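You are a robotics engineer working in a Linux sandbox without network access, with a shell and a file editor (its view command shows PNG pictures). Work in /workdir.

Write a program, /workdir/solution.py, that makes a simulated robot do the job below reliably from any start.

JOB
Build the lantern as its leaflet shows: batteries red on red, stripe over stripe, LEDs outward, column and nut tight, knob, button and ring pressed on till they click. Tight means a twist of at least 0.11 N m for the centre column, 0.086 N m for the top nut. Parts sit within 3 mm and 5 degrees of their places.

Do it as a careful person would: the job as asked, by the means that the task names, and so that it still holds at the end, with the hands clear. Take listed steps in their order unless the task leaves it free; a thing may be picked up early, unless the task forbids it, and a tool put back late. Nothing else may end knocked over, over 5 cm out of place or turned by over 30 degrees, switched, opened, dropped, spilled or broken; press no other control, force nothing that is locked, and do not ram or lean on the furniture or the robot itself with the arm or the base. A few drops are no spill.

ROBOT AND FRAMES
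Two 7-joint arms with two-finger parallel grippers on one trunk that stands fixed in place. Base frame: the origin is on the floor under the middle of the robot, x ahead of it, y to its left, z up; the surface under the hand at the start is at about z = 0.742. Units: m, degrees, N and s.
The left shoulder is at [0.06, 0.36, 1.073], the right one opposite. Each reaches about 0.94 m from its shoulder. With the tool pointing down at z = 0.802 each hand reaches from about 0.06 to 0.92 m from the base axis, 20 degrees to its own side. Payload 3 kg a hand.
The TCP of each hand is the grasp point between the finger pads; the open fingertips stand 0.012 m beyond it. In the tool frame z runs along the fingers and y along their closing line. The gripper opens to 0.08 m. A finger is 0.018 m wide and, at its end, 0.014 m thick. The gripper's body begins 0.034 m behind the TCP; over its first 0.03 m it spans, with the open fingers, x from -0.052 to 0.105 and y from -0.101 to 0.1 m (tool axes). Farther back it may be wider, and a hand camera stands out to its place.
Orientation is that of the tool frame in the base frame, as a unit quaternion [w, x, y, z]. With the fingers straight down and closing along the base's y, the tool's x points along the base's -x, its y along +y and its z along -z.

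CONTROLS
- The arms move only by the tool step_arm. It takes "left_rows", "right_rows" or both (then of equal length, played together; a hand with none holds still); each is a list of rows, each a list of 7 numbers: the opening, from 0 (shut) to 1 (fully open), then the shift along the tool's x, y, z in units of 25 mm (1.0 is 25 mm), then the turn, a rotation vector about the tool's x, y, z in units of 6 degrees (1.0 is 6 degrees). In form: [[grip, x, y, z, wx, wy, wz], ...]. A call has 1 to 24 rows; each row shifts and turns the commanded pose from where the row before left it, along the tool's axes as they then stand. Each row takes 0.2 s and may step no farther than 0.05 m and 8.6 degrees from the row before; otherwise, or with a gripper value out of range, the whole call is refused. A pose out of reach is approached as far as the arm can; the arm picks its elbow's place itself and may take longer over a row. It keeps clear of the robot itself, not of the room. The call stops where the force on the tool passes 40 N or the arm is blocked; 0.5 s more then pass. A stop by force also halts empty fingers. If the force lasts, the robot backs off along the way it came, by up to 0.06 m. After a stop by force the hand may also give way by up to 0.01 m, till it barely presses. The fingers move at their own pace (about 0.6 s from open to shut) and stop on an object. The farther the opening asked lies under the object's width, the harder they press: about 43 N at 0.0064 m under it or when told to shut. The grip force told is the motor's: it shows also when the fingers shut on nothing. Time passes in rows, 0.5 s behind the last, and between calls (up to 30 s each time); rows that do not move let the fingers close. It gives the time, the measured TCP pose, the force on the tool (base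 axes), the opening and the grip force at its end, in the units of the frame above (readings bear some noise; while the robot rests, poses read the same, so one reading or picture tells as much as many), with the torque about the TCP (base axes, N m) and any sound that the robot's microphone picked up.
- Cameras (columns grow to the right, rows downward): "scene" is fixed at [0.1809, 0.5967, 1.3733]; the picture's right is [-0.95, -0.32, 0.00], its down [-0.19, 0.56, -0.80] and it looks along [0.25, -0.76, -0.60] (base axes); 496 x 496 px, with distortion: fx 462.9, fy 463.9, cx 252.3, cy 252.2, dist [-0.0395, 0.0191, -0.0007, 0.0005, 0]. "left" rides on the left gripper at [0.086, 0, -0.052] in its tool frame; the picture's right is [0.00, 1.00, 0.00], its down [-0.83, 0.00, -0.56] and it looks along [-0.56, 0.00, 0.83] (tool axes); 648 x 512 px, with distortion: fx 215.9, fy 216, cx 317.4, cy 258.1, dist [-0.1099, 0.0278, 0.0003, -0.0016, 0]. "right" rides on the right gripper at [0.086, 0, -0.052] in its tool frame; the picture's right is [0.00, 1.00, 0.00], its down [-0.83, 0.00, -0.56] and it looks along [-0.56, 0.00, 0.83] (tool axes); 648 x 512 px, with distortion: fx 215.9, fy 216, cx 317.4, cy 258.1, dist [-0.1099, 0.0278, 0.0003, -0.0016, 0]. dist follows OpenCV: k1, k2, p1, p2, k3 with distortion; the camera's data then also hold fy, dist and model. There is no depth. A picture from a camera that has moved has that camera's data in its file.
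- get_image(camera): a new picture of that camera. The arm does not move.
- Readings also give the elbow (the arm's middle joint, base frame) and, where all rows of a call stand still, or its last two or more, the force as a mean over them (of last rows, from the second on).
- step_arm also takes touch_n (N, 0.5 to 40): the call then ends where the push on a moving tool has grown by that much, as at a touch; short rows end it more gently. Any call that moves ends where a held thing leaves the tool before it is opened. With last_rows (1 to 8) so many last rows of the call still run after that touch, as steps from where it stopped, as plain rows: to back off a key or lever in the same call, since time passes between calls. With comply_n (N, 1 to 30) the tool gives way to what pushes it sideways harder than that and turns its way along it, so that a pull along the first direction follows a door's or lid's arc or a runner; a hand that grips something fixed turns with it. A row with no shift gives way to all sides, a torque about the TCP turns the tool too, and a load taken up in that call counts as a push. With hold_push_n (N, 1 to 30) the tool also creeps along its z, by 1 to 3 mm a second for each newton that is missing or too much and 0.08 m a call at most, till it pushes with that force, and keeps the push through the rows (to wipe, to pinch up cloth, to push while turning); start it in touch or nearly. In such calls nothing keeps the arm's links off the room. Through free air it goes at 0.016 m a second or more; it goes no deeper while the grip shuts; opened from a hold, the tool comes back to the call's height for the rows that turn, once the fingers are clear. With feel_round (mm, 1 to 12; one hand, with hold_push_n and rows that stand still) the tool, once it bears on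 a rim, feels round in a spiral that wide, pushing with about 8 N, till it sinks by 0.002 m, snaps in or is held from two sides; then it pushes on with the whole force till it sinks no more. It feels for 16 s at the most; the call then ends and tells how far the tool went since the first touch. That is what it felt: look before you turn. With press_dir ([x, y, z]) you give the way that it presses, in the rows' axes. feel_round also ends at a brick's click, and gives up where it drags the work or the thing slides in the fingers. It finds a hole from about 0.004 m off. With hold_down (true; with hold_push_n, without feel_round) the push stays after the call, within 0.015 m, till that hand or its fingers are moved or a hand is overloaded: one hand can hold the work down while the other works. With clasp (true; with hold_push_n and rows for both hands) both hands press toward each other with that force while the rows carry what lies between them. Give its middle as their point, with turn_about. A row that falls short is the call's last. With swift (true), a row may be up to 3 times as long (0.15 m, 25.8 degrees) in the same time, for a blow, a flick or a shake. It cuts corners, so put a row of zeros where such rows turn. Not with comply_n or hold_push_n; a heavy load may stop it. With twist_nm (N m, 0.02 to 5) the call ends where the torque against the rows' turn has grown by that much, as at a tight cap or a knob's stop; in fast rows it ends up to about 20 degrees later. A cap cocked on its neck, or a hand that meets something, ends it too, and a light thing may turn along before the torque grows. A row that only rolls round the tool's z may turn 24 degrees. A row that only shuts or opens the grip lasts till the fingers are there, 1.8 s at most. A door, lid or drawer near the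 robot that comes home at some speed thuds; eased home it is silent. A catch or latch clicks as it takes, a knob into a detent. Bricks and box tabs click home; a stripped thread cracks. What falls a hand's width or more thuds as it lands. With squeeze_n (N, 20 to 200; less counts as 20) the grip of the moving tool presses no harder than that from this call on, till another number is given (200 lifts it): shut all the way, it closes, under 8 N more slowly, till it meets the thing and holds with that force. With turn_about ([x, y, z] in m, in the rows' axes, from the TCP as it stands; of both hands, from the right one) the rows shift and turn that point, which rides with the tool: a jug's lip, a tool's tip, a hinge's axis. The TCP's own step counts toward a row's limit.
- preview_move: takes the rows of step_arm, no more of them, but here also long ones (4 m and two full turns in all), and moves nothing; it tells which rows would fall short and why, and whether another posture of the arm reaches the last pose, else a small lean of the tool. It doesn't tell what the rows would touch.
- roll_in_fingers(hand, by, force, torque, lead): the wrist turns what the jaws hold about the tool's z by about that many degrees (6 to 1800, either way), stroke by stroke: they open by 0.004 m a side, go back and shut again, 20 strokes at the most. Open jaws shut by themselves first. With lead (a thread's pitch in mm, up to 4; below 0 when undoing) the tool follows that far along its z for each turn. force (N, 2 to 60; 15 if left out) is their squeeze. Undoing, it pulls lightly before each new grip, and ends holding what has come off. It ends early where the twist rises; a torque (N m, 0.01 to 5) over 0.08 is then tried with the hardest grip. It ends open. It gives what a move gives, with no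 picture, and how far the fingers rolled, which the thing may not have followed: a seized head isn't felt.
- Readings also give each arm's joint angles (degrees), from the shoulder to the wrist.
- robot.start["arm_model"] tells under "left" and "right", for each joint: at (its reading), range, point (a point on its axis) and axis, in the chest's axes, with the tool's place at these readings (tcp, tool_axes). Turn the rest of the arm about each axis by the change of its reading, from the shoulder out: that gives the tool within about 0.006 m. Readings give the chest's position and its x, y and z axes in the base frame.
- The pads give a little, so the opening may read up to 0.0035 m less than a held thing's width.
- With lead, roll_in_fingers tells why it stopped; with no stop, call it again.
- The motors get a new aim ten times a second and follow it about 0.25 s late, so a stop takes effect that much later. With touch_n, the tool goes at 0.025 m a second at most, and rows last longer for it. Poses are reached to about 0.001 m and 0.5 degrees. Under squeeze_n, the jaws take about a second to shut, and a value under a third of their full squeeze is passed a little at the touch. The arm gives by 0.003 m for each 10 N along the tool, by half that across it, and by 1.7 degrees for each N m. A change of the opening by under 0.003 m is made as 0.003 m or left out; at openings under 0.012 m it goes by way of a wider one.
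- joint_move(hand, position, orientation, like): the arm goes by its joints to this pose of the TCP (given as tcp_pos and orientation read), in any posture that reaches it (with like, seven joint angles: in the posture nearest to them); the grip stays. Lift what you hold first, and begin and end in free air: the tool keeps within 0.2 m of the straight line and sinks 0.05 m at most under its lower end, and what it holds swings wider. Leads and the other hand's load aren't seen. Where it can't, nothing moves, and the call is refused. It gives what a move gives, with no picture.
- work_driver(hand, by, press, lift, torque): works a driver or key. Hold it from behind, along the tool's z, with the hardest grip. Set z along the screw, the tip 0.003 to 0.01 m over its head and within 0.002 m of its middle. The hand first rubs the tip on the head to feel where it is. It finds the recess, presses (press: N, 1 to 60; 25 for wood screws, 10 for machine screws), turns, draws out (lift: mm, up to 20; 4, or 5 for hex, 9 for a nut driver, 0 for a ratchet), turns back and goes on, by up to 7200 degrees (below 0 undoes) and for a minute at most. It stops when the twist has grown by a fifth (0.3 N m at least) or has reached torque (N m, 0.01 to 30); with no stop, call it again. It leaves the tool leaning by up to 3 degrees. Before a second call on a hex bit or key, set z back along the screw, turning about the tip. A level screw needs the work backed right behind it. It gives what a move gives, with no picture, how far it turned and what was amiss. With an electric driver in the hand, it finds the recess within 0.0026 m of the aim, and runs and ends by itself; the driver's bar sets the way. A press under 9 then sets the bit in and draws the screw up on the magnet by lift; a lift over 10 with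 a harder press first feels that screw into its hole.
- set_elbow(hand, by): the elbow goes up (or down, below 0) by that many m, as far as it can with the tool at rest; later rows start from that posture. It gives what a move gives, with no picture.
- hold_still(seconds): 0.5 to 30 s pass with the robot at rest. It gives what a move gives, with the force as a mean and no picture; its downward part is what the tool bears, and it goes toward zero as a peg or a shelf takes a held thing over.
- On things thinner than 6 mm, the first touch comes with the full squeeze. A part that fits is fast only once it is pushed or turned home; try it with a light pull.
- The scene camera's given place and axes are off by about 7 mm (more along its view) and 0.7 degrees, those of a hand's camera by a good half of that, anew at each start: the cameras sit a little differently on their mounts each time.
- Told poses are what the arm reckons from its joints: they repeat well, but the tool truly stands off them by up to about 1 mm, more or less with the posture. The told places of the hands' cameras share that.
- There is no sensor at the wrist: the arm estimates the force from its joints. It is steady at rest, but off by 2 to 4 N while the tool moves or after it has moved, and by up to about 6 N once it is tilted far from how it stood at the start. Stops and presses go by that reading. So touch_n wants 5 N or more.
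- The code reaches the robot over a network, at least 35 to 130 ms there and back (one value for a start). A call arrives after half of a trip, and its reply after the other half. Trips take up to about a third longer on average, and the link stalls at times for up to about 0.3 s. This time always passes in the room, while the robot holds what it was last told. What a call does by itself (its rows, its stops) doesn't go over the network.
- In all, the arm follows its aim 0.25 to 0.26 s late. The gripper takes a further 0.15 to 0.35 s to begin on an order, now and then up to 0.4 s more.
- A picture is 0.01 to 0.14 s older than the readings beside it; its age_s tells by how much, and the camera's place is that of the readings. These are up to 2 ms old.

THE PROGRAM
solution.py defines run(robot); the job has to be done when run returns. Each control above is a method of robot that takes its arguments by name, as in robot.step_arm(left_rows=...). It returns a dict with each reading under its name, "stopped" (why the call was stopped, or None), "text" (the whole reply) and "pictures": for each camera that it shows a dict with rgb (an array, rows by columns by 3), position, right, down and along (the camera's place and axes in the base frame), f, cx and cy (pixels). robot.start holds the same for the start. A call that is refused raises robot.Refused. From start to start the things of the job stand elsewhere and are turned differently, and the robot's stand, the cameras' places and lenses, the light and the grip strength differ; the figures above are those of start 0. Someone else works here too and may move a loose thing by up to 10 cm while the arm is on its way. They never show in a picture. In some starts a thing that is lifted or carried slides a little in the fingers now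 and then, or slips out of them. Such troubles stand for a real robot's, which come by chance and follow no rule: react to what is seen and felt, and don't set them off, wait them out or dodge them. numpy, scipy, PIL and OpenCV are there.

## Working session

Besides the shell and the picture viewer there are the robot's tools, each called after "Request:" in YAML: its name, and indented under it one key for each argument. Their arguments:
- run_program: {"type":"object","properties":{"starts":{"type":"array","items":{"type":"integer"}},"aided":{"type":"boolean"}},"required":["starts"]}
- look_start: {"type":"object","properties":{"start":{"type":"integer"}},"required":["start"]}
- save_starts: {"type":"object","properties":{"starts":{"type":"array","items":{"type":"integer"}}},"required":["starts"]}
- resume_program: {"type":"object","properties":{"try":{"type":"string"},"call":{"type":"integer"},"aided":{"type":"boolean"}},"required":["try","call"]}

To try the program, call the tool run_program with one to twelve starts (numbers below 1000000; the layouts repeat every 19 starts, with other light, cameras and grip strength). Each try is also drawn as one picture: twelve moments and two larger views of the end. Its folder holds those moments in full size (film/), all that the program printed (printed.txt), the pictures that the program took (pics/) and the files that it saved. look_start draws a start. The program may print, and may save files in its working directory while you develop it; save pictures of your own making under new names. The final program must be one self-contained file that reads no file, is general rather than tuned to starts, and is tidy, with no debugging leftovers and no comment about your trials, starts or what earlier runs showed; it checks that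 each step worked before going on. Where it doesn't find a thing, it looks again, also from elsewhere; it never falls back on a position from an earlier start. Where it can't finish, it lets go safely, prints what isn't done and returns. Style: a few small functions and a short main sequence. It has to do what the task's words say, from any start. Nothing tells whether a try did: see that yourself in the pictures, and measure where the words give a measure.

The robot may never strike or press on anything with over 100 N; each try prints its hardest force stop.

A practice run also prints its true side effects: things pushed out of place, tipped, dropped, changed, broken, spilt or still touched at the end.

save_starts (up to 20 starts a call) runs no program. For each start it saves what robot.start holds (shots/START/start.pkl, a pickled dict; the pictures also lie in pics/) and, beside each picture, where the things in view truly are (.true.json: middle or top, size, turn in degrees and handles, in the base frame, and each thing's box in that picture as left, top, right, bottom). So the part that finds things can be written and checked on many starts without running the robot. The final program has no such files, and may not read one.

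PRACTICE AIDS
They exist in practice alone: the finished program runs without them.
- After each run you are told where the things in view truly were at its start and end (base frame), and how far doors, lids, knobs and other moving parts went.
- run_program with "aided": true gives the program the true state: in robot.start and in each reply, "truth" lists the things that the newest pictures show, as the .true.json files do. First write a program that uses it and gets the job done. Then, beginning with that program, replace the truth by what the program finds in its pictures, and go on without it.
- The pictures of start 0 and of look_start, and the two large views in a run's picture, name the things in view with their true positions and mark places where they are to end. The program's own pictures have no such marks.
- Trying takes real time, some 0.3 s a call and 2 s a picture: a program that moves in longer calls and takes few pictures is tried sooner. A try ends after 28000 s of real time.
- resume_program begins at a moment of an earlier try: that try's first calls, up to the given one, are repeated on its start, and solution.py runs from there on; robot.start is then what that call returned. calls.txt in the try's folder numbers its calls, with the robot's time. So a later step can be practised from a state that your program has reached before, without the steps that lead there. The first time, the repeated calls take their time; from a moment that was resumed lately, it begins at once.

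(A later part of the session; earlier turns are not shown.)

```bash
cd /workdir && ls && wc -l src/*.py && cat mk.py && cat harness.py && cat x_ring.py
```

```text
ba.py
build.sh
cam.py
detect_show.py
detect_test.py
dev.py
eval_small.py
fall_test.py
fallen.py
ft2.py
harness.py
layouts.py
lib0.py
logrobot.py
mk.py
mont.py
offcase.py
offplan.py
old
ortho.py
pics
rect.py
runs
shots
solution.py
src
start0
sub.py
t.py
tmp
tr.py
trace.py
x_drop.py
x_look.py
x_ring.py
   72 src/a_geom.py
  187 src/b_vision.py
   90 src/c_parts.py
  216 src/d_arm.py
  145 src/e_find.py
  102 src/e_gfall.py
  191 src/f_bench.py
  172 src/g_grips.py
  232 src/g_handling.py
  158 src/h_steps.py
   15 src/i_main.py
 1580 total
"""mk.py [-e exp.py] [run label]: builds the dev solution.py, from a saved state if given"""
import sys,glob,pickle
args=sys.argv[1:]; exp=''
if args[:1]==['-e']: exp=open(args[1]).read(); args=args[2:]
src=''.join(open(f).read()+'\n' for f in sorted(glob.glob('/workdir/src/[a-y]_*.py')))
src+=open('/workdir/logrobot.py').read()+open('/workdir/harness.py').read()
if args:
    d=glob.glob(f'/workdir/runs/{args[0]}*')[0]
    f=open(d+'/notes.pkl','rb'); found=None
    while True:
        try: name,n,data=pickle.load(f)
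        except EOFError: break
        if name=='state' and data['label']==args[1]: found=data
    if len(args)>2: found['n']=int(args[2])
    src+='STATE = %r\n'%pickle.dumps(found).hex()
    print('resume',d.split('/')[-1],'call',found['n'])
src+=exp
compile(src,'solution.py','exec')
open('/workdir/solution.py','w').write(src)
import traceback as _tb
STATE = None
def save_state(B, k):
    label = STEPS[k - 1][1] if k else 'survey'
    same = [s[1] for s in STEPS]
    if k and same.count(label) > 1: label += ' %d' % same[:k].count(label)
    B.robot.note('state', dict(label=label, k=k, scene=dict(B.scene), built=B.built, fallen=B.fallen, arm=B.arms.index(B.arm),
        arms=[dict(mount=a.mount, opening=a.opening) for a in B.arms],
        start={k: B.robot.start[k] for k in ('arm_model', 'chest position')}, n=B.robot.n))
    B.robot.note('mounts', {a.side: a.mount for a in B.arms})
    log('== state', label, 'call', B.robot.n, 't %.0f' % B.arm.reply['t'], 'cpu %.0f' % time.process_time())
def begin(robot):
    robot = Logged(robot)
    if STATE is None:
        B = Bench(robot); B.survey(); save_state(B, 0); return B, 0
    S = _pickle.loads(bytes.fromhex(STATE))
    robot.start = {**S['start'], **robot.start}; robot.n = S['n']
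    if 'left_tcp_pos' not in robot.start: robot.start.update(robot.hold_still(seconds=0.5))
    B = Bench(robot); B.scene.update(S['scene']); B.built = S['built']; B.fallen = S.get('fallen', set()); B.arm = B.arms[S['arm']]
    for a, d in zip(B.arms, S['arms']): a.mount, a.opening = d['mount'], d['opening']
    B.robot.note('mounts', {a.side: a.mount for a in B.arms})
    return B, S['k']
def tell(B, *names):
    rep = B.robot.get_image(camera='scene')
    log('   truth', [(t['name'][-8:], [round(v * 1000) for v in t['centre'][:2]], t['yaw'], t['tilt'], round((t['foot_top_z'][0] - TABLE) * 1000))
                       for t in rep.get('truth', []) if any(n in t['name'] for n in names)], 'mine', vec(B.scene['base'])[[0, 1, 5]])
def run(robot):
    B, first = begin(robot); k = first
    try:
        for k in range(first, len(STEPS)):
            step, *details = STEPS[k]
            step(B, *details)
            if 'truth' in B.arm.reply: tell(B, 'lantern base', details[0].rstrip(' 1234'))
            save_state(B, k + 1)
        B.park()
        print('ALL DONE')
    except Exception:
        print('FAILED', STEPS[k][1], 'at call', B.robot.n); _tb.print_exc(limit=-2, file=__import__('sys').stdout); say(B.arm); B.arm.look()
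_begin = begin
def begin(robot):
    B, k = _begin(robot)
    r = KINDS['ring'].rest
    B.scene['ring'] = B.scene['ring'] @ frame(yaw=-90) @ frame(np.array(r[:3]) * MM, *r[3:])
    return B, k
```

```bash
cd /workdir && cat src/a_geom.py src/c_parts.py src/d_arm.py
```

```text
import contextlib
import functools
import itertools
import time
from dataclasses import dataclass

import cv2
import numpy as np
from scipy import ndimage
from scipy.spatial.transform import Rotation

MM = 0.001


# ---------------------------------------------------------------- frames

def frame(pos=(0, 0, 0), yaw=0.0, pitch=0.0, roll=0.0):
    """A 4 x 4 pose; the turns (degrees) are about z, then the new y, then the new x."""
    T = np.eye(4)
    T[:3, :3] = Rotation.from_euler("ZYX", [yaw, pitch, roll], degrees=True).as_matrix()
    T[:3, 3] = pos
    return T


def twist(x):
    """The pose for a small shift x[:3] and a rotation vector x[3:]."""
    T = np.eye(4)
    T[:3, :3] = cv2.Rodrigues(np.array(x[3:6], float))[0]
    T[:3, 3] = x[:3]
    return T


def inv(T):
    return np.linalg.inv(T)


def apply(T, points):
    return np.asarray(points) @ T[:3, :3].T + T[:3, 3]


def moved(T, shift):
    """T, shifted along the base axes."""
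    T = T.copy()
    T[:3, 3] += shift
    return T


def nudged(T, x, about=(0, 0, 0)):
    """T, shifted by x[:3] and turned by x[3:] along the base axes, about one of its points."""
    pivot = frame(apply(T, about))
    return pivot @ twist(x) @ inv(pivot) @ T


def raised(T, height):
    return moved(T, (0, 0, height))


def yaw_of(T):
    return np.degrees(np.arctan2(T[1, 0], T[0, 0]))


def tilt_of(T):
    return np.degrees(np.arccos(np.clip(T[2, 2], -1, 1)))


def wrap(angle, period=360.0):
    return (angle + period / 2) % period - period / 2


def norm(v):
    return np.linalg.norm(v, axis=-1)

# ---------------------------------------------------------------- the things (mm, from the middle of their foot)

@dataclass
class Kind:
    looks: list             # convex pieces, each with the colour step at its outline
    body: list              # blocks (sx, sy, z0, z1, corner, x, y) that it fills
    key: tuple = None       # a flat outline and its colour step, by which it is searched
    yaws: tuple = (0,)      # turns of the key that are tried
    faces: int = 1          # turns that the key cannot tell apart
    least: float = 0.45     # the score from which it counts as found
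    marks: tuple = ()       # further pieces that tell how it lies after a fall
    rest: tuple = (0, 0, 0, 0, 0, 0)    # how it lies on the table: shift (mm), yaw, pitch and roll

    @property
    def round(self):
        return all(len(body) > 4 and body[0] == 2 * body[4] for body in self.body)

    @property
    def pieces(self):
        return self.looks + list(self.marks)

    @property
    def corners(self):
        return np.vstack([corners for corners, _ in self.pieces])

    @property
    def middle(self):
        return (self.corners.min(0) + self.corners.max(0)) / 2


def round_body(diameter, z0, z1, x=0.0, y=0.0):
    return diameter, diameter, z0, z1, diameter / 2, x, y


SOCKETS = [(31, 31), (-31, 31), (-31, -31), (31, -31)]
RACKS = {"rod rack": {"rod 1": 105, "rod 2": 63, "rod 3": 21, "rod 4": -21, "column": -67},
         "board rack": {"board 1": 63, "board 2": 21, "board 3": -21, "board 4": -63}}
SHEET = frame(pitch=-60) @ frame((0.15, 0, 0))
EYE, FRONT, UNDER = frame((0, 0, 0.0285), roll=90), frame(pitch=-90), frame(roll=180)
TORUS = np.vstack([cylinder(15 + 3 * np.cos(a), 3 * np.sin(a)) for a in np.radians(np.arange(-90, 91, 30))])

KINDS = {
    "mat": Kind([(block(666, 830, 0), -WARM)],
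                [(2000, 200, 0, 900, 0, 0, -650), (200, 2000, 0, 900, 0, 450), (700, 400, 0, 10, 0, 0, 650),
                 (140, 400, 0, 55, 0, -15, 673), (700, 400, 0, 120, 0, 0, 880)],
                (block(666, 830, 0), -WARM), least=0),
    "leaflet": Kind([(apply(SHEET, block(300, 420, 0)), LIGHT)], [(200, 420, 0, 10, 0, 100)],
                    (block(24, 420, 0, x=12), LIGHT), tuple(range(-24, 25, 2)), least=0),
    "rod rack": Kind([(block(52, 258, 0, 6), WARM)], [(52, 258, 0, 6), (24, 212, 0, 30, 0, 0, 19), round_body(7, 0, 20, 4, -111)],
                     (block(52, 258, 6), WARM), (-6, -3, 0, 3, 6), least=0.3),
    "board rack": Kind([(block(52, 162, 0, 6), WARM)], [(52, 162, 0, 6), (18, 158, 0, 19)],
                       (block(52, 162, 6), WARM), (-6, -3, 0, 3, 6), least=0.3),
    "deck": Kind([(block(99.2, 99.2, 0, 35.3, corner=15.6), GREEN), (cylinder(25.7, 35.3, 49.4), LIGHT),
                  (cylinder(4.25, 49.4), DARK), (cylinder(2.65, 35.3, 43.8, y=40), RED)]
                 + [(block(14.9, 2.45, 49.4, y=y), DARK) for y in (15, -15)]
                 + [(block(2.45, 14.9, 49.4, x=x), DARK) for x in (15, -15)]
                 + [(cylinder(3.1, 50.7, x=x, y=y), DARK) for x, y in SOCKETS],
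                 [(100, 100, 0, 37, 15), round_body(52, 0, 51), round_body(6, 0, 46, 0, 40), round_body(6, 0, 46, 0, -40)]
                 + [round_body(13, 0, 52, x, y) for x, y in SOCKETS],
                 (block(99, 99, 28, corner=15), GREEN), tuple(range(0, 90, 9)), 4, 0.3),
    "hood": Kind([(np.vstack([cylinder(54, 0, 7), cylinder(17.5, 26)]), GREEN), (cylinder(4.3, 26), DARK)],
                 [round_body(108, 0, 9), round_body(72, 0, 16), round_body(36, 0, 28)], (cylinder(54, 5), GREEN), least=0.3),
    "base": Kind([(np.vstack([block(99, 99, 0, 10.5, corner=15), block(92, 92, 19, corner=11)]), GREEN),
                  (cylinder(6.9, 15), RED), (cylinder(4.5, 15), DARK),
                  (block(12, 18, 4, x=25, y=19.3), RED), (block(12, 18, 4, x=25, y=-19.3), RED)],
                 [(100, 100, 0, 20, 15)], (block(97, 97, 12, corner=14), GREEN), tuple(range(0, 90, 9)), 4, 0.3),
    "battery": Kind([(block(65, 22, 0, 35), -BLUE), (block(13, 22, 0, 35, x=26), RED)], [(65, 22, 0, 36)],
                    (cylinder(11, 26, x=26), RED), faces=24,
                    marks=[(block(7, 5, 35.2, x=26, y=y), -WARM) for y in (5, -5)]),
    "retainer": Kind([(cylinder(25, 0, 13), LIGHT), (cylinder(7.5, 13), DARK)], [round_body(50, 0, 14)],
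                     (cylinder(25, 11), LIGHT), marks=[(apply(UNDER, cylinder(21, 0)), DARK), (apply(UNDER, cylinder(7.5, -10)), DARK)]),
    "ring": Kind([(apply(EYE, TORUS), YELLOW), (apply(EYE, cylinder(11.7, -0.1, 0.1)), -YELLOW), (cylinder(8, 0, 14.5), YELLOW)],
                 [round_body(16, 0, 15), (36, 6, 10.5, 46.5)], (cylinder(18, 5), YELLOW), faces=18,
                 rest=(0, 28.1, 10.2, 0, 0, 99.5)),
    "nut": Kind([(cylinder(14.8, 3.5, 11), GREY + DARK), (cylinder(3.6, 11), DARK)], [round_body(30, 0, 12)],
                (cylinder(14.7, 8), DARK), marks=[(apply(UNDER, cylinder(3.6, 0)), DARK)]),
    "button": Kind([(cylinder(7, 0, 13), RED)], [round_body(14, 0, 14)], (cylinder(7.5, 8), RED),
                   marks=[(apply(UNDER, cylinder(3.2, 0)), -LIGHT)]),
    "knob": Kind([(cylinder(8.2, 0, 13), DARK)], [round_body(17, 0, 14)], (cylinder(9, 8), DARK),
                 marks=[(apply(UNDER, cylinder(3.2, 0)), DARK)]),
    "globe": Kind([(cylinder(29, 0, 91), LIGHT), (cylinder(29.2, 91), RIDGE), (cylinder(26.3, 91), -RIDGE)],
                  [round_body(58, 0, 92)], (cylinder(30.5, 91), RIDGE), least=0.2),
    "board": Kind([(block(1.6, 14, 0, 70), GREY)], [(4, 15, 0, 70)],
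                  marks=[(apply(FRONT, block(5, 5, 1.4, x=z)), YELLOW) for z in range(18, 59, 10)]
                  + [(apply(FRONT, block(9, 4.5, 0.8, x=5, y=y)), YELLOW) for y in (3.3, -3.3)]),
    "rod": Kind([(cylinder(3, 0, 91), GREY)], [round_body(7, 0, 91)]),
    "column": Kind([(cylinder(3.5, 0, 53), GREY), (cylinder(8, 53, 119), GREY), (cylinder(6.5, 119, 137), GREY),
                    (cylinder(3.5, 137, 176), GREY)],
                   [round_body(8, 0, 176), round_body(18, 53, 137)]),
}
# ---------------------------------------------------------------- room to move

TABLE = 0.742


def lattice(x0, x1, y0, y1, z0, z1, step):
    """Points on the faces of a box; sizes in mm."""
    axes = [np.linspace(a, b, int(np.ceil(abs(b - a) / step)) + 1) for a, b in ((x0, x1), (y0, y1), (z0, z1))]
    points = np.stack(np.meshgrid(*axes), -1).reshape(-1, 3)
    return points[((points == [x0, y0, z0]) | (points == [x1, y1, z1])).any(1)] * MM


@functools.cache
def hand_points(opening):
    """Points on the hand's surface, in the tool's frame."""
    half = opening / 2 / MM
    finger = np.vstack([lattice(-9, 9, half, half + 14.2, -6, 12, 4), lattice(-10, 10, half, half + 21, -14, -6, 6),
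                        lattice(-11, 11, half, half + 27, -34, -14, 7)])
    body = [lattice(-21, 21, -101, 101, -45, -34, 8), lattice(-32, 32, -101, 101, -95, -60, 12),
            lattice(-52, -25, -17, 17, -75, -41, 7), lattice(70, 107, -23, 23, -85, -42, 10),
            lattice(30, 70, -12, 12, -100, -70, 12), lattice(-50, 50, -50, 50, -260, -100, 25)]
    return np.vstack([finger, finger * [1, -1, 1]] + body)


class Solid:
    """A block with rounded upright edges that a hand must keep off; sizes in mm."""

    def __init__(self, pose, sx, sy, z0, z1, corner=0.0, x=0.0, y=0.0):
        self.pose = pose @ frame(np.array([x, y, (z0 + z1) / 2]) * MM)
        self.half, self.corner = np.array([sx, sy, z1 - z0]) / 2 * MM, corner * MM
        extent = np.abs(self.pose[:3, :3]) @ self.half
        self.low, self.high = self.pose[:3, 3] - extent, self.pose[:3, 3] + extent

    def distance(self, points):
        beyond = np.abs((points - self.pose[:3, 3]) @ self.pose[:3, :3]) - self.half
        flat = beyond[:, :2] + self.corner
        side = norm(np.maximum(flat, 0)) + np.minimum(flat.max(1), 0) - self.corner
        return np.hypot(np.maximum(side, 0), np.maximum(beyond[:, 2], 0)) + np.minimum(np.maximum(side, beyond[:, 2]), 0)


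def clearance(tool, points, solids, enough=0.03):
    """How near the points, which ride with the tool, come to any of the solids."""
    points = apply(tool, points)
    low, high = points.min(0), points.max(0)
    least = enough
    for solid in solids:
        if (solid.low - least < high).all() and (solid.high + least > low).all():
            near = points[((points > solid.low - enough) & (points < solid.high + enough)).all(1)]
            least = min(least, solid.distance(near).min(initial=enough))
    return least


# ---------------------------------------------------------------- arms

def pointing(pos, yaw=0.0, lean=0.0, sway=0.0):
    """Tool pose with the fingers down; a lean takes the wrist to the camera's side, a sway to a finger's side."""
    return frame(pos, yaw, 180 - lean, sway)


def backed(tool, distance):
    return tool @ frame((0, 0, -distance))


def heading(tool):
    return np.degrees(np.arctan2(-tool[0, 1], tool[1, 1]))


def between(a, b, step=0.04, turn=8.0, spin=0.0):
    """Poses on the straight way from a to b, without a; spin is the part of the turn that is about the vertical."""
    rotation = Rotation.from_matrix(a[:3, :3].T @ (frame(yaw=-spin) @ b)[:3, :3]).as_rotvec()
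    shift = b[:3, 3] - a[:3, 3]
    count = max(1, int(np.ceil(max(norm(shift) / step, (np.degrees(norm(rotation)) + abs(spin)) / turn))))
    poses = []
    for t in np.arange(1, count + 1) / count:
        poses.append(frame(yaw=spin * t) @ a @ twist([0, 0, 0, *rotation * t]))
        poses[-1][:3, 3] = a[:3, 3] + shift * t
    return poses


class Chain:
    """An arm's joints, to tell what it reaches with ease."""

    def __init__(self, model, chest, side):
        self.rest, self.limits = np.array(model["at"]), np.array(model["range"])
        self.points, self.axes = np.array(model["point"]) + chest, np.array(model["axis"])
        self.tool = frame(np.array(model["tcp"]) + chest)
        self.tool[:3, :3] = Rotation.from_matrix(np.array(model["tool_axes"]).T).as_matrix()
        self.sign = 1 if side == "right" else -1

    def bearing(self, tool):
        offset = tool[:3, 3] - self.points[0]
        return np.degrees(np.arctan2(offset[1], offset[0]))

    def wound(self, tool):
        """The tool's heading, counted the way round that the wrist can turn."""
        middle = self.bearing(tool) + 45 * self.sign
        return middle + wrap(heading(tool) - middle)

    def forward(self, joints):
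        T, points, axes = np.eye(4), [], []
        for point, axis, angle in zip(self.points, self.axes, np.radians(joints - self.rest)):
            points.append(apply(T, point))
            axes.append(T[:3, :3] @ axis)
            turn = twist([0, 0, 0, *axis * angle])
            turn[:3, 3] = point - turn[:3, :3] @ point
            T = T @ turn
        return T @ self.tool, np.array(points), np.array(axes)

    def solve(self, tool):
        """Joint angles for a tool pose with the elbow up, or None."""
        bearing = self.bearing(tool)
        joints = np.array([self.sign * bearing, 25, 0, 105, 0, 50, self.sign * (bearing - self.wound(tool))])
        for _ in range(25):
            now, points, axes = self.forward(joints)
            error = np.r_[tool[:3, 3] - now[:3, 3], 0.3 * cv2.Rodrigues(tool[:3, :3] @ now[:3, :3].T)[0].ravel()]
            if norm(error) < 0.001:
                return joints
            J = np.vstack([np.cross(axes, now[:3, 3] - points).T, 0.3 * axes.T]) * [1, 1, 0, 1, 1, 1, 1]
            step = np.degrees(J.T @ np.linalg.solve(J @ J.T + 1e-4 * np.eye(6), error))
            joints = joints + step / max(1, np.abs(step).max() / 25)
        return None

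    def swing(self, joints):
        """How far the elbow stands aside from the upright plane through shoulder and wrist."""
        points = self.forward(joints)[1]
        across = np.cross((0, 0, 1), points[5] - points[1])
        return abs((points[3] - points[1]) @ across) / norm(across)

    def ease(self, joints):
        """Degrees left to the nearest joint limit, stretched elbow or straight wrist; below 0 if out of reach."""
        if joints is None:
            return -90.0
        return min((joints - self.limits[:, 0]).min(), (self.limits[:, 1] - joints).min(), joints[3] - 30, joints[5] + 5)

    def balls(self, joints):
        """Centres and radii of balls that wrap the elbow, the forearm and the wrist."""
        tool, points, axes = self.forward(joints)
        back, inward, wrist = -self.sign * axes[4], self.sign * axes[5], points[5]
        centres = [points[3] + 0.06 * axes[3], points[3] - 0.06 * axes[3], wrist + 0.29 * back, wrist + 0.22 * back,
                   wrist + 0.16 * back + 0.05 * inward, wrist + 0.08 * back + 0.07 * inward, wrist + 0.075 * inward, wrist,
                   points[6] - 0.08 * tool[:3, 2], points[6] - 0.125 * tool[:3, 2]]
        return np.array(centres), np.array([65, 65, 65, 62, 55, 50, 60, 60, 55, 55]) * MM

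    def clearance(self, joints, solids):
        centres, radii = self.balls(joints)
        lowest = (centres[:, 2] - radii).min()
        return min([0.1] + [(solid.distance(centres) - radii).min() for solid in solids if solid.high[2] > lowest - 0.06])


class Arm:
    def __init__(self, robot, side):
        self.robot, self.side = robot, side
        self.chain = Chain(robot.start["arm_model"][side], np.array(robot.start["chest position"]), side)
        self.home = pointing((0.42, -0.37 * self.chain.sign, 1.38))
        self.mount, self.opening, self.heard, self.dropped = CAMERA, 0.08, "", False
        self.read(robot.start)

    def read(self, reply):
        self.reply = reply
        w, x, y, z = reply[self.side + "_orientation"]
        self.pose = frame(reply[self.side + "_tcp_pos"])
        self.pose[:3, :3] = Rotation.from_quat([x, y, z, w]).as_matrix()
        self.force = np.array(reply[self.side + "_force"], float)
        self.width = reply[self.side + "_gripper_width"]
        self.joints = np.array(reply[self.side + "_joint angles"], float)
        self.heard += str(reply.get("heard", ""))
        self.dropped |= f"({self.side} hand): the held thing left" in (reply.get("stopped") or "")
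        return reply

    def row(self, a, b):
        d = inv(a) @ b
        turn = Rotation.from_matrix(d[:3, :3]).as_rotvec(degrees=True)
        return [float(v) for v in (self.opening / 0.08, *d[:3, 3] / 0.025, *turn / 6)]

    def follow(self, poses, **options):
        """Leads the tool through the poses; False if it was stopped on the way."""
        rows = [self.row(a, b) for a, b in zip([self.pose] + poses, poses)]
        for i in range(0, len(rows), 24):
            if self.read(self.robot.step_arm(**{self.side + "_rows": rows[i:i + 24]}, **options))["stopped"]:
                return False
        return True

    def leg(self, a, b, **pace):
        return between(a, b, spin=self.chain.wound(b) - self.chain.wound(a), **pace)

    def way(self, targets, **pace):
        return [pose for a, b in zip([self.pose, *targets], targets) for pose in self.leg(a, b, **pace)]

    def move(self, *targets, step=0.04, turn=8.0, **options):
        return self.follow(self.way(targets, step=step, turn=turn) + [targets[-1]] * 2, **options)

    def settle(self, goal, within=0.0003):
        """Goes to the goal and takes out what the joints fall short by."""
        for _ in range(4):
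            self.move(goal, step=0.01)
            if norm((goal - self.pose)[:3, 3] * [1, 1, 0.4]) < within:
                break

    def probe(self, goal, force=6.0, step=0.002):
        """Goes slowly to the goal, unless the tool is pushed back by the force; tells if it was."""
        return not self.follow(between(self.pose, goal, step), touch_n=force)

    def raise_elbow(self):
        """Takes out the sideways swing that the elbow gathers on long ways."""
        if self.chain.swing(self.joints) > 0.05:
            log("swing", round(self.chain.swing(self.joints), 3), self.joints, vec(self.pose))
            self.read(self.robot.set_elbow(hand=self.side, by=0.2))
            log("  now", round(self.chain.swing(self.joints), 3), self.joints, vec(self.pose), self.reply["stopped"])

    def grip(self, opening, **options):
        self.opening = opening
        self.follow([self.pose], **options)

    def look(self):
        picture = self.robot.get_image(camera=self.side)["pictures"][self.side]
        return View(picture, self.pose, self.width, self.mount)
```

```bash
cd /workdir && cat src/b_vision.py src/e_find.py src/e_gfall.py
```

```text
# ---------------------------------------------------------------- pictures and outline fitting

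CAMERA = frame((0.0864, 0, -0.0512), 0, -34.21) @ frame(yaw=90)
# Weights of red, green, blue, of thin bright lines and of greyness, by which an outline stands out.
LIGHT, DARK, RIDGE = np.array([[.8, .2, 0, 0, 0], [-.3, -.3, -.4, 0, 0], [0, 0, 0, 2, 0]], np.float32)
GREEN, RED, BLUE = np.array([[0, 1, -1, 0, 0], [.35, -.35, 0, 0, 0], [0, 0, 1, 0, 0]], np.float32)
WARM, YELLOW, GREY = np.array([[1, 0, -1, 0, 0], [.5, .5, -1, 0, 0], [0, 0, 0, 0, 1]], np.float32)


def cylinder(radius, z0, z1=None, x=0.0, y=0.0):
    """Corner points of an upright cylinder, or of a disc; sizes in mm."""
    a = np.linspace(0, 2 * np.pi, 40, endpoint=False)
    rims = [np.c_[x + radius * np.cos(a), y + radius * np.sin(a), np.full(40, z)] for z in (z0, z1) if z is not None]
    return np.vstack(rims) * MM


def block(sx, sy, z0, z1=None, x=0.0, y=0.0, corner=0.0):
    """Corner points of a block with rounded upright edges, or of a flat patch; sizes in mm."""
    a = np.radians(np.concatenate([90 * k + np.linspace(0, 90, 7 if corner else 1) for k in range(4)]))
    signs = np.repeat([[1, 1], [-1, 1], [-1, -1], [1, -1]], len(a) // 4, axis=0)
    xy = signs * [sx / 2 - corner, sy / 2 - corner] + corner * np.c_[np.cos(a), np.sin(a)] + [x, y]
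    return np.vstack([np.c_[xy, np.full(len(xy), z)] for z in (z0, z1) if z is not None]) * MM


def sample(image, uv):
    uv = uv.astype(np.float32)
    return cv2.remap(image, uv[..., 0], uv[..., 1], cv2.INTER_NEAREST if image.dtype == np.uint8 else cv2.INTER_CUBIC)


class View:
    """A hand camera's picture, freed of lens distortion, with the tool pose at which it was taken."""

    def __init__(self, picture, tool, width, mount):
        self.K = np.array([[picture["f"], 0, picture["cx"]], [0, picture["fy"], picture["cy"]], [0, 0, 1]])
        size = picture["rgb"].shape[1::-1]
        maps = cv2.initUndistortRectifyMap(self.K, np.array(picture["dist"], float), None, self.K, size, cv2.CV_32FC1)
        rgb = cv2.remap(picture["rgb"].astype(np.float32), *maps, cv2.INTER_CUBIC)
        lines = cv2.morphologyEx(cv2.GaussianBlur(rgb[..., 0], (0, 0), 0.8), cv2.MORPH_TOPHAT,
                                 cv2.getStructuringElement(cv2.MORPH_ELLIPSE, (9, 9)))
        smooth = cv2.GaussianBlur(rgb, (0, 0), 0.6)
        grey = cv2.morphologyEx(-100 * np.ptp(smooth, axis=2) / (smooth.max(2) + 10), cv2.MORPH_OPEN, np.ones((3, 3)))
        self.image, self.layers = np.dstack([rgb, lines, grey]), {}
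        self.tool, self.width, self.mount = tool, width, mount

    @property
    def camera(self):
        return self.tool @ self.mount

    def pixels(self, points):
        """Pixels of points that are given in the camera's frame."""
        return points[..., :2] / np.maximum(points[..., 2:], 1e-3) * self.K.diagonal()[:2] + self.K[:2, 2]

    def project(self, points):
        return self.pixels(apply(inv(self.camera), points))

    def layer(self, colour):
        if tuple(colour) not in self.layers:
            self.layers[tuple(colour)] = self.image @ colour
        return self.layers[tuple(colour)]

    def open_pixels(self, covers=()):
        """A mask of what is hidden neither by the hand nor by convex covers, given by their corners."""
        mask = np.zeros(self.image.shape[:2], np.uint8)
        mask[4:-4, 4:-4] = 1
        half = self.width / 2 / MM
        hand = [block(44, 200, -34, -40)]
        for side in (1, -1):
            hand += [block(17.6, 14.2, -5.8, 10, y=side * (half + 7.1)),
                     np.vstack([block(17.6, 6, -5.8, y=side * (half + 11.5)), block(21, 26, -34, y=side * (half + 13)),
                                block(21, 12, -20, y=side * (half + 20))])]
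        for corners in [apply(self.tool, piece) for piece in hand] + list(covers):
            hull = cv2.convexHull(self.project(corners).round().astype(np.int32))
            cv2.fillConvexPoly(mask, hull, 0)
        return cv2.erode(mask, np.ones((3, 3), np.uint8))


def outline(view, corners, to_camera, spacing=2.0):
    """Points along the outline of a convex piece, their pixels, and the outward normals there."""
    uv = view.pixels(apply(to_camera, corners))
    a = cv2.convexHull(uv.astype(np.float32), returnPoints=False).ravel()
    b = np.roll(a, -1)
    length = norm(uv[b] - uv[a]) + 1e-9
    ends = np.cumsum(length)
    count = int(np.clip(ends[-1] / spacing, 12, 250))
    at = (np.arange(count) + 0.5) * ends[-1] / count
    k = np.searchsorted(ends, at)
    t = ((ends[k] - at) / length[k])[:, None]
    points = t * corners[a[k]] + (1 - t) * corners[b[k]]
    along = (uv[b[k]] - uv[a[k]]) / length[k, None]
    return points, view.pixels(apply(to_camera, points)), np.c_[along[:, 1], -along[:, 0]]


def faces_away(corners, to_camera):
    """Whether a piece is a flat patch that is seen from behind."""
    normal = np.cross(corners[1] - corners[0], corners[-1] - corners[0])
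    flat = np.abs((corners - corners[0]) @ normal).max() < 1e-6 * norm(normal)
    return flat and apply(to_camera, corners[0]) @ (to_camera[:3, :3] @ normal) > 0


def find_edges(view, pieces, to_camera, reach, mask=None):
    """Looks across each outline for the step in its colour: model points, edge pixels, normals, step sizes."""
    steps = np.arange(-reach - 1.5, reach + 1.51, 0.5)
    found = []
    for corners, colour in pieces:
        points, uv, normal = outline(view, corners, to_camera)
        profile = sample(view.layer(colour), uv[:, None] + steps[None, :, None] * normal[:, None])
        slope = -ndimage.gaussian_filter1d(profile, 1.5, axis=1, order=1, mode="nearest") * 2
        k = np.argmax(slope[:, 2:-2] * (1 - 0.4 * (steps[2:-2] / (reach + 1)) ** 2), axis=1) + 2
        rows = np.arange(len(k))
        k = k - 1 + np.argmax([slope[rows, k + d] for d in (-1, 0, 1)], axis=0)
        before, peak, after = (slope[rows, k + d] for d in (-1, 0, 1))
        offset = steps[k] + 0.25 * (before - after) / np.minimum(before - 2 * peak + after, -1e-6)
        strength = np.where((peak >= before) & (peak >= after), peak, 0)
        keep = np.ones(len(k), bool) if mask is None else sample(mask, uv[None])[0] > 0
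        keep &= not faces_away(corners, to_camera)
        edge = uv + np.clip(offset, -99, 99)[:, None] * normal
        found.append([column[keep] for column in (points, edge, normal, strength)])
    return [np.concatenate(column) for column in zip(*found)]


def fit(sightings, spread, reaches=(8, 4, 2.5, 2), weakest=2.5):
    """Fits parameters x, from zero and of the given spread, so that outlines lie on edges.

    A sighting is (view, mask, pieces, place), where place(x) is the pieces' pose in the camera's frame.
    Returns x and, for each sighting, the share of its outline that is matched.
    """
    spread = np.array(spread, float)
    x = np.zeros(len(spread))
    for reach in reaches:
        edges = [find_edges(view, pieces, place(x * spread), reach, mask) for view, mask, pieces, place in sightings]
        trust = [np.clip(e[3] / weakest - 0.5, 0, 1.5) / 1.5 for e in edges]

        def misfit(x):
            return [((view.pixels(apply(place(x * spread), points)) - uv) * normal).sum(1)
                    for (view, _, _, place), (points, uv, normal, _) in zip(sightings, edges)]

        r = np.concatenate(misfit(x))
        J = np.array([(np.concatenate(misfit(x + 0.01 * e)) - r) / 0.01 for e in np.eye(len(x))]).T
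        step = np.zeros(len(x))
        for scale in np.geomspace(reach, max(reach / 4, 0.5), 6):
            weight = np.concatenate(trust) / (1 + ((r + J @ step) / scale) ** 2) ** 2
            step = -np.linalg.solve(J.T @ (J * weight[:, None]) + np.eye(len(x)), J.T @ (weight * r) + x)
        x = x + step
    return x * spread, [float(np.sum(t * (np.abs(r) < 1.2)) / max(len(t), 10)) for t, r in zip(trust, misfit(x))]


def fit_standing(views, pieces, pose, covers=(), shift=0.004, turn=0.1, **options):
    """The pose of a thing that has slid or turned a little on the table, and the share of its outline that is matched."""
    def placed(x):
        return nudged(pose, [x[0], x[1], 0, 0, 0, x[2]])

    sightings = [(v, v.open_pixels(covers), pieces, lambda x, c=inv(v.camera): c @ placed(x)) for v in views]
    x, shares = fit(sightings, [shift, shift, turn], **options)
    return placed(x), float(np.mean(shares))


def finger_pieces(width):
    half = width / 2 / MM
    return [piece for side in (1, -1) for piece in (
        (block(18.9, 8.8, -4.5, 9.8, x=-0.65, y=side * (half + 5.0)), DARK),
        (block(0.02, 5.05, -4.5, 10.0, x=8.8, y=side * (half + 11.92)), LIGHT))]


def mount_by_fingers(view):
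    """A first guess of how a camera sits on its hand."""
    tries = []
    for dx, dy in itertools.product((-0.006, 0, 0.006), repeat=2):
        start = CAMERA @ frame((dx, dy, 0))
        x, shares = fit([(view, None, finger_pieces(view.width), lambda x: inv(start @ frame(x)))], [0.005] * 3,
                        reaches=(12, 8, 4, 2))
        tries.append((shares[0], start @ frame(x)))
    return max(tries, key=lambda t: t[0])[1]


def calibrate(views, things):
    """How a camera truly sits on its hand, from the fingers and from things (pieces, pose) seen from several sides."""
    start = views[0].mount
    sightings = []
    for view in views:
        sightings.append((view, None, finger_pieces(view.width), lambda x: inv(start @ twist(x[:6]))))
        mask = view.open_pixels()
        for k, (pieces, pose) in enumerate(things):
            def place(x, tool=view.tool, pose=pose, k=6 + 3 * k):
                return inv(tool @ start @ twist(x[:6])) @ pose @ twist([x[k], x[k + 1], 0, 0, 0, x[k + 2]])
            sightings.append((view, mask, pieces, place))
    x, _ = fit(sightings, [0.004] * 3 + [0.007] * 3 + [0.004, 0.004, 0.05] * len(things), reaches=(8, 4, 2.5, 2))
    return start @ twist(x[:6])
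# ---------------------------------------------------------------- finding things

LOOSE = ("deck", "hood", "base", "battery 1", "battery 2", "retainer", "ring", "nut", "button", "knob", "globe")
CELL = 0.002
GRID = np.stack(np.meshgrid(np.arange(0.16, 1.14, CELL), np.arange(-0.70, 0.56, CELL), [TABLE], indexing="ij"), -1)[:, :, 0]


def sharpness(view, points):
    """How well a view shows the points: best from near and from straight above."""
    offset = view.camera[:3, 3] - points
    return (offset[..., 2] / norm(offset)) ** 3 / norm(offset) ** 2


def edge_field(views, colour, height, covers):
    """The direction of the colour's rise all over the table at a height, as the views agree on it."""
    points = GRID + [0, 0, height]
    total, weights = 0, 1e-3
    for view in views:
        seen = apply(inv(view.camera), points)
        uv = view.pixels(seen)
        weight = cv2.erode(sample(view.open_pixels(covers), uv), np.ones((5, 5))) * (seen[..., 2] > 0.02)
        weight = weight * sharpness(view, points)
        rise = np.stack(np.gradient(cv2.GaussianBlur(sample(view.layer(colour), uv), (0, 0), 0.9)), -1)
        total = total + rise * (weight / np.sqrt((rise ** 2).sum(-1) + 3.0 ** 2))[..., None]
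        weights = weights + weight
    return (total / weights[..., None]).astype(np.float32)


def outline_match(field, corners):
    """For each cell, how much of a flat outline around it lies on edges that rise inward."""
    a, b = corners[:, :2] / CELL, np.roll(corners[:, :2], -1, 0) / CELL
    half = int(np.abs(a).max()) + 2
    kernel = np.zeros((2 * half + 1, 2 * half + 1, 2), np.float32)
    for p, q in zip(a, b):
        count = int(norm(q - p) * 2) + 1
        cells = np.round(np.linspace(p, q, count + 1)[:-1]).astype(int) + half
        np.add.at(kernel, (cells[:, 0], cells[:, 1]), np.array([p[1] - q[1], q[0] - p[0]]) / count)
    return sum(cv2.filter2D(field[..., k], -1, kernel[..., k], borderType=cv2.BORDER_CONSTANT) for k in (0, 1)) / norm(b - a).sum()


def edge_support(views, masks, pieces, pose, reach):
    """The mean strength of the edges along the pieces' outlines, each piece counting alike."""
    steps = [find_edges(view, [piece], inv(view.camera) @ pose, reach, mask)[3]
             for view, mask in zip(views, masks) for piece in pieces]
    return np.mean([np.clip(s, 0, 15).sum() / max(len(s), 1) for s in steps])


def best_views(views, pose, covers, count=2):
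    def worth(view):
        shown = sample(view.open_pixels(covers), view.project(apply(pose, cylinder(25, 10)))[None]).mean()
        return shown * sharpness(view, pose[:3, 3])
    return sorted(views, key=worth)[-count:]


def search(kind, views, allowed, covers, tries=3):
    """The likeliest pose of a thing of this kind within the allowed cells, and how well it matches there."""
    corners, colour = kind.key
    middle = frame((*corners[:, :2].mean(0), 0))
    pivot = inv(frame(np.array(kind.rest[:3]) * MM, *kind.rest[3:])) @ middle
    field = edge_field(views, colour, corners[0, 2], covers)
    matches = np.array([outline_match(field, apply(frame(yaw=yaw) @ inv(middle), corners)) for yaw in kind.yaws])
    match, results = matches.max(0) * allowed, []
    for _ in range(tries):
        cell = np.unravel_index(np.argmax(match), match.shape)
        pose = frame(GRID[cell], kind.yaws[np.argmax(matches[:, cell[0], cell[1]])]) @ inv(pivot)
        near = best_views(views, pose, covers)
        masks = [view.open_pixels(covers) for view in near]
        for reach in (4, 1.5):
            pose = max((pose @ pivot @ frame(yaw=360 * k / kind.faces) @ inv(pivot) for k in range(kind.faces)),
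                       key=lambda p: edge_support(near, masks, kind.looks, p, reach))
            pose, share = fit_standing(near, kind.looks, pose, covers, reaches=(reach + 2, 3, 2))
        results.append((np.sqrt(max(match[cell], 0)) * share, pose))
        match[norm(GRID - GRID[cell]) < 0.015] = 0
    score, pose = max(results, key=lambda result: result[0])
    return pose, score


def family(name):
    return name.rstrip(" 1234")


def kind_of(name):
    return KINDS[family(name)]


def bodies_of(name):
    return [(*body, 0, 0, 0)[:7] for body in kind_of(name).body]


def solids_of(name, pose):
    solids = [Solid(pose, *body) for body in bodies_of(name)]
    return solids + [Solid(pose @ SHEET, 304, 424, -150, 3)] * (name == "leaflet")


def covers_of(name, pose):
    if name in ("mat", "globe"):
        return []
    covers = [block(sx, sy, z0, z1, x, y, corner) for sx, sy, z0, z1, corner, x, y in bodies_of(name)]
    if name == "leaflet":
        covers = [np.vstack(covers + [kind_of(name).looks[0][0]])]
    return [apply(pose, corners) for corners in covers]


class Scene(dict):
    """The poses of the things, by name."""

    def solids(self, *without):
        return [solid for name, pose in self.items() if name not in without for solid in solids_of(name, pose)]

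    def covers(self, *without):
        return [cover for name, pose in self.items() if name not in without for cover in covers_of(name, pose)]

    def free_cells(self, *without, gap=0.004):
        """Cells of the table that the known things leave free."""
        points = GRID.reshape(-1, 3) + [0, 0, 0.003]
        free = Solid(self["mat"], 746, 970, -10, 10, y=-30).distance(points) < 0
        for solid in self.solids(*without):
            near = free & (norm(points - solid.pose[:3, 3]) < norm(solid.half) + gap)
            free[near] = solid.distance(points[near]) > gap
        return free.reshape(GRID.shape[:2])

    def find(self, name, views, allowed=None):
        """Looks for a thing all over the table and notes its pose; False if it does not show."""
        allowed = self.free_cells(name) if allowed is None else allowed
        pose, score = search(kind_of(name), views, allowed, self.covers(name))
        log("find", name, round(score, 2), vec(pose)[[0, 1, 5]])
        if score > kind_of(name).least:
            self[name] = pose
            self.update({part: pose @ frame((0, y * MM, 0.006)) for part, y in RACKS.get(name, {}).items()})
        return score > kind_of(name).least

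    def map_table(self, views_by_hand):
        """Finds everything in the hands' first pictures, and with them how each camera sits."""
        views = sum(views_by_hand, [])
        self.find("mat", views, True)
        self.find("leaflet", views, norm(GRID - self["mat"][:3, 3] - (0.13, 0, 0)) < 0.15)
        large = [name for name in LOOSE[:3] if self.find(name, views)]
        for own in views_by_hand:
            mount = calibrate(own, [(KINDS[name].looks, self[name]) for name in large])
            for view in own:
                view.mount = mount
        for name in ("leaflet", *large):
            self[name] = fit_standing(best_views(views, self[name], []), KINDS[name].looks, self[name])[0]
        for name in (*RACKS, *LOOSE[3:]):
            self.find(name, views)
# ---------------------------------------------------------------- finding things that have fallen

# A fallen thing lies on one of its sides or leans, and may be turned end for end.
FALLS = [frame(yaw=yaw, pitch=pitch, roll=roll) @ side for side in (np.eye(4), frame(pitch=90), frame(roll=90))
         for yaw in np.arange(0, 360, 7.5) for pitch, roll in ((0, 0), (11, 0), (22, 0), (36, 0), (0, 11), (0, 22), (0, 36))]
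FLIPS = [np.eye(4), frame(yaw=180), frame(pitch=180), frame(roll=180)]


def footing(solids, x, y, half=0.1):
    """Points round a spot on which a thing could rest: on the table, and on top of the solids."""
    steps = np.arange(-half, half + MM, 0.004)
    flat = np.stack(np.meshgrid(x + steps, y + steps, [0]), -1).reshape(-1, 3)
    tops = [flat[solid.distance(flat + (0, 0, solid.pose[2, 3])) < 0] + (0, 0, solid.high[2] - MM)
            for solid in solids if solid.high[2] < TABLE + 0.165]
    return np.vstack([flat + (0, 0, TABLE)] + tops)


def edge_maps(view, colour, mask):
    """For each of 16 outward directions, how well each pixel would do as a point of an outline."""
    down, right = np.gradient(cv2.GaussianBlur(view.layer(colour), (0, 0), 1.0))
    size = np.sqrt(down ** 2 + right ** 2 + 2.5 ** 2)
    maps = [np.clip(-(right * np.cos(a) + down * np.sin(a)) / size, 0, 1) ** 3 for a in np.arange(16) * np.pi / 8]
    maps = [cv2.GaussianBlur(cv2.dilate(m.astype(np.float32), np.ones((5, 5))), (0, 0), 1.0) for m in maps]
    return np.where(mask > 0, maps, np.float32(0.25))


def rough_poses(kind, views, masks, feet):
    """Poses, best first, in which the outlines roughly lie on edges while the thing rests on one of the feet."""
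    pieces = [piece for piece in kind.looks if np.ptp(piece[0], axis=0).min() > MM][:4]
    maps = [[edge_maps(view, colour, mask) for _, colour in pieces] for view, mask in zip(views, masks)]
    found = []
    for fall in FALLS:
        turned = apply(fall, kind.corners)
        pose, score = moved(fall, -turned[turned[:, 2] < turned[:, 2].min() + MM].mean(0)), 0
        for view, mask, own in zip(views, masks, maps):
            to_camera = inv(view.camera)
            centres = (view.K @ apply(to_camera, feet).T).astype(np.float32)
            for (corners, _), edges in zip(pieces, own):
                points, _, normals = outline(view, corners, to_camera @ moved(pose, feet.mean(0)), 6.0)
                way = np.round(np.arctan2(normals[:, 1:], normals[:, :1]) * 8 / np.pi).astype(int) % 16
                u, v, w = centres[:, None] + (view.K @ to_camera[:3, :3] @ apply(pose, points).T).astype(np.float32)[..., None]
                v, u = (np.clip(a / np.maximum(w, 0.01) + 0.5, 0, size - 1).astype(int) for a, size in zip((v, u), mask.shape))
                score = score + (edges[way, v, u] - 0.4).sum(0)
        found += [(score[k], moved(pose, feet[k])) for k in np.argsort(score)[-2:]]
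    return [pose for _, pose in sorted(found, key=lambda entry: -entry[0])], pieces


def distinct(kind, poses, solids, count):
    """The first poses that lie neither inside a solid nor in nearly the same room as an earlier one."""
    kept, size, middle = [], np.ptp(kind.corners, axis=0), kind.middle
    for pose in poses:
        room = np.r_[apply(pose, middle), ((pose[:3, :3] * size) @ pose[:3, :3].T).ravel() / 3]
        if len(kept) < count and all(norm(room - other) > 0.007 for other, _ in kept) and clearance(pose, middle[None], solids) > 0:
            kept.append((room, pose))
    return [pose for _, pose in kept]


def evidence(views, masks, pieces, pose):
    """By how many more of the outlines' points lie on an edge than do not, and how many there are."""
    steps = np.concatenate([find_edges(view, pieces, inv(view.camera) @ pose, 1.5, mask)[3] for view, mask in zip(views, masks)])
    return np.sum(np.clip(steps / 5, 0, 1) - 0.45), len(steps)


def fit_fallen(views, masks, pieces, middle, poses, reaches):
    """The poses near the given ones in which the outlines lie on edges, best first."""
    fitted = []
    for pose in poses:
        x, _ = fit([(view, mask, pieces, lambda x, c=inv(view.camera): c @ nudged(pose, x, middle))
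                    for view, mask in zip(views, masks)], [0.005] * 3 + [0.2] * 3, reaches)
        fitted.append(nudged(pose, x, middle))
    return sorted(fitted, key=lambda pose: -evidence(views, masks, pieces, pose)[0])


def laid_flat(kind, pose):
    """The pose in which a thing would rest on the table, on the side that is lowest."""
    down = pose[:3, np.argmax(np.abs(pose[2, :3]))]
    turn = np.cross(down * np.sign(down[2]), (0, 0, 1))
    pose = nudged(pose, [0, 0, 0, *turn / np.sinc(np.arcsin(norm(turn)) / np.pi)], kind.middle)
    return raised(pose, TABLE - apply(pose, kind.corners)[:, 2].min())


def search_fallen(kind, views, covers, solids, spot, likely):
    """The pose of a thing that lies anyhow near a spot, or near one of the likely poses, and how well it matches there."""
    masks, middle = [view.open_pixels(covers) for view in views], kind.middle

    def worth(pose):
        """A long thing does not stand on its head, and its foot stays near where it came down."""
        unlikely = 100 * (middle[2] > 0.03 and tilt_of(pose) > 125) + 100 * norm((pose - likely[0])[:2, 3])
        return evidence(views, masks, kind.pieces, pose)[0] - unlikely * (middle[2] > 0.03)

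    poses, pieces = rough_poses(kind, views, masks, footing(solids, *spot))
    poses = fit_fallen(views, masks, pieces, middle, distinct(kind, poses, solids, 25), (7, 4, 2.5))
    poses = [pose @ frame(middle) @ flip @ frame((0, 0, slide) - middle) for pose in distinct(kind, poses, solids, 5)
             for flip in FLIPS for slide in ((-0.018, -0.009, 0, 0.009, 0.018) if middle[2] > 0.06 else (0,))]
    poses = fit_fallen(views, masks, kind.pieces, middle, poses, (4, 2.5, 2))
    pose = max(poses + fit_fallen(views, masks, kind.pieces, middle, likely, (8, 5, 3, 2)), key=worth)
    if kind.round:
        pose = pose @ frame(yaw=np.degrees(np.arctan2(pose[2, 1], pose[2, 0])))
    flat = fit_standing(views, kind.pieces, laid_flat(kind, pose), covers, reaches=(3, 2, 2))[0]
    (lying, _), (leaning, count) = evidence(views, masks, kind.pieces, flat), evidence(views, masks, kind.pieces, pose)
    log("flat?", round(lying), round(leaning), count)
    return flat if lying > 0.9 * leaning else pose, leaning / max(count, 50)
```

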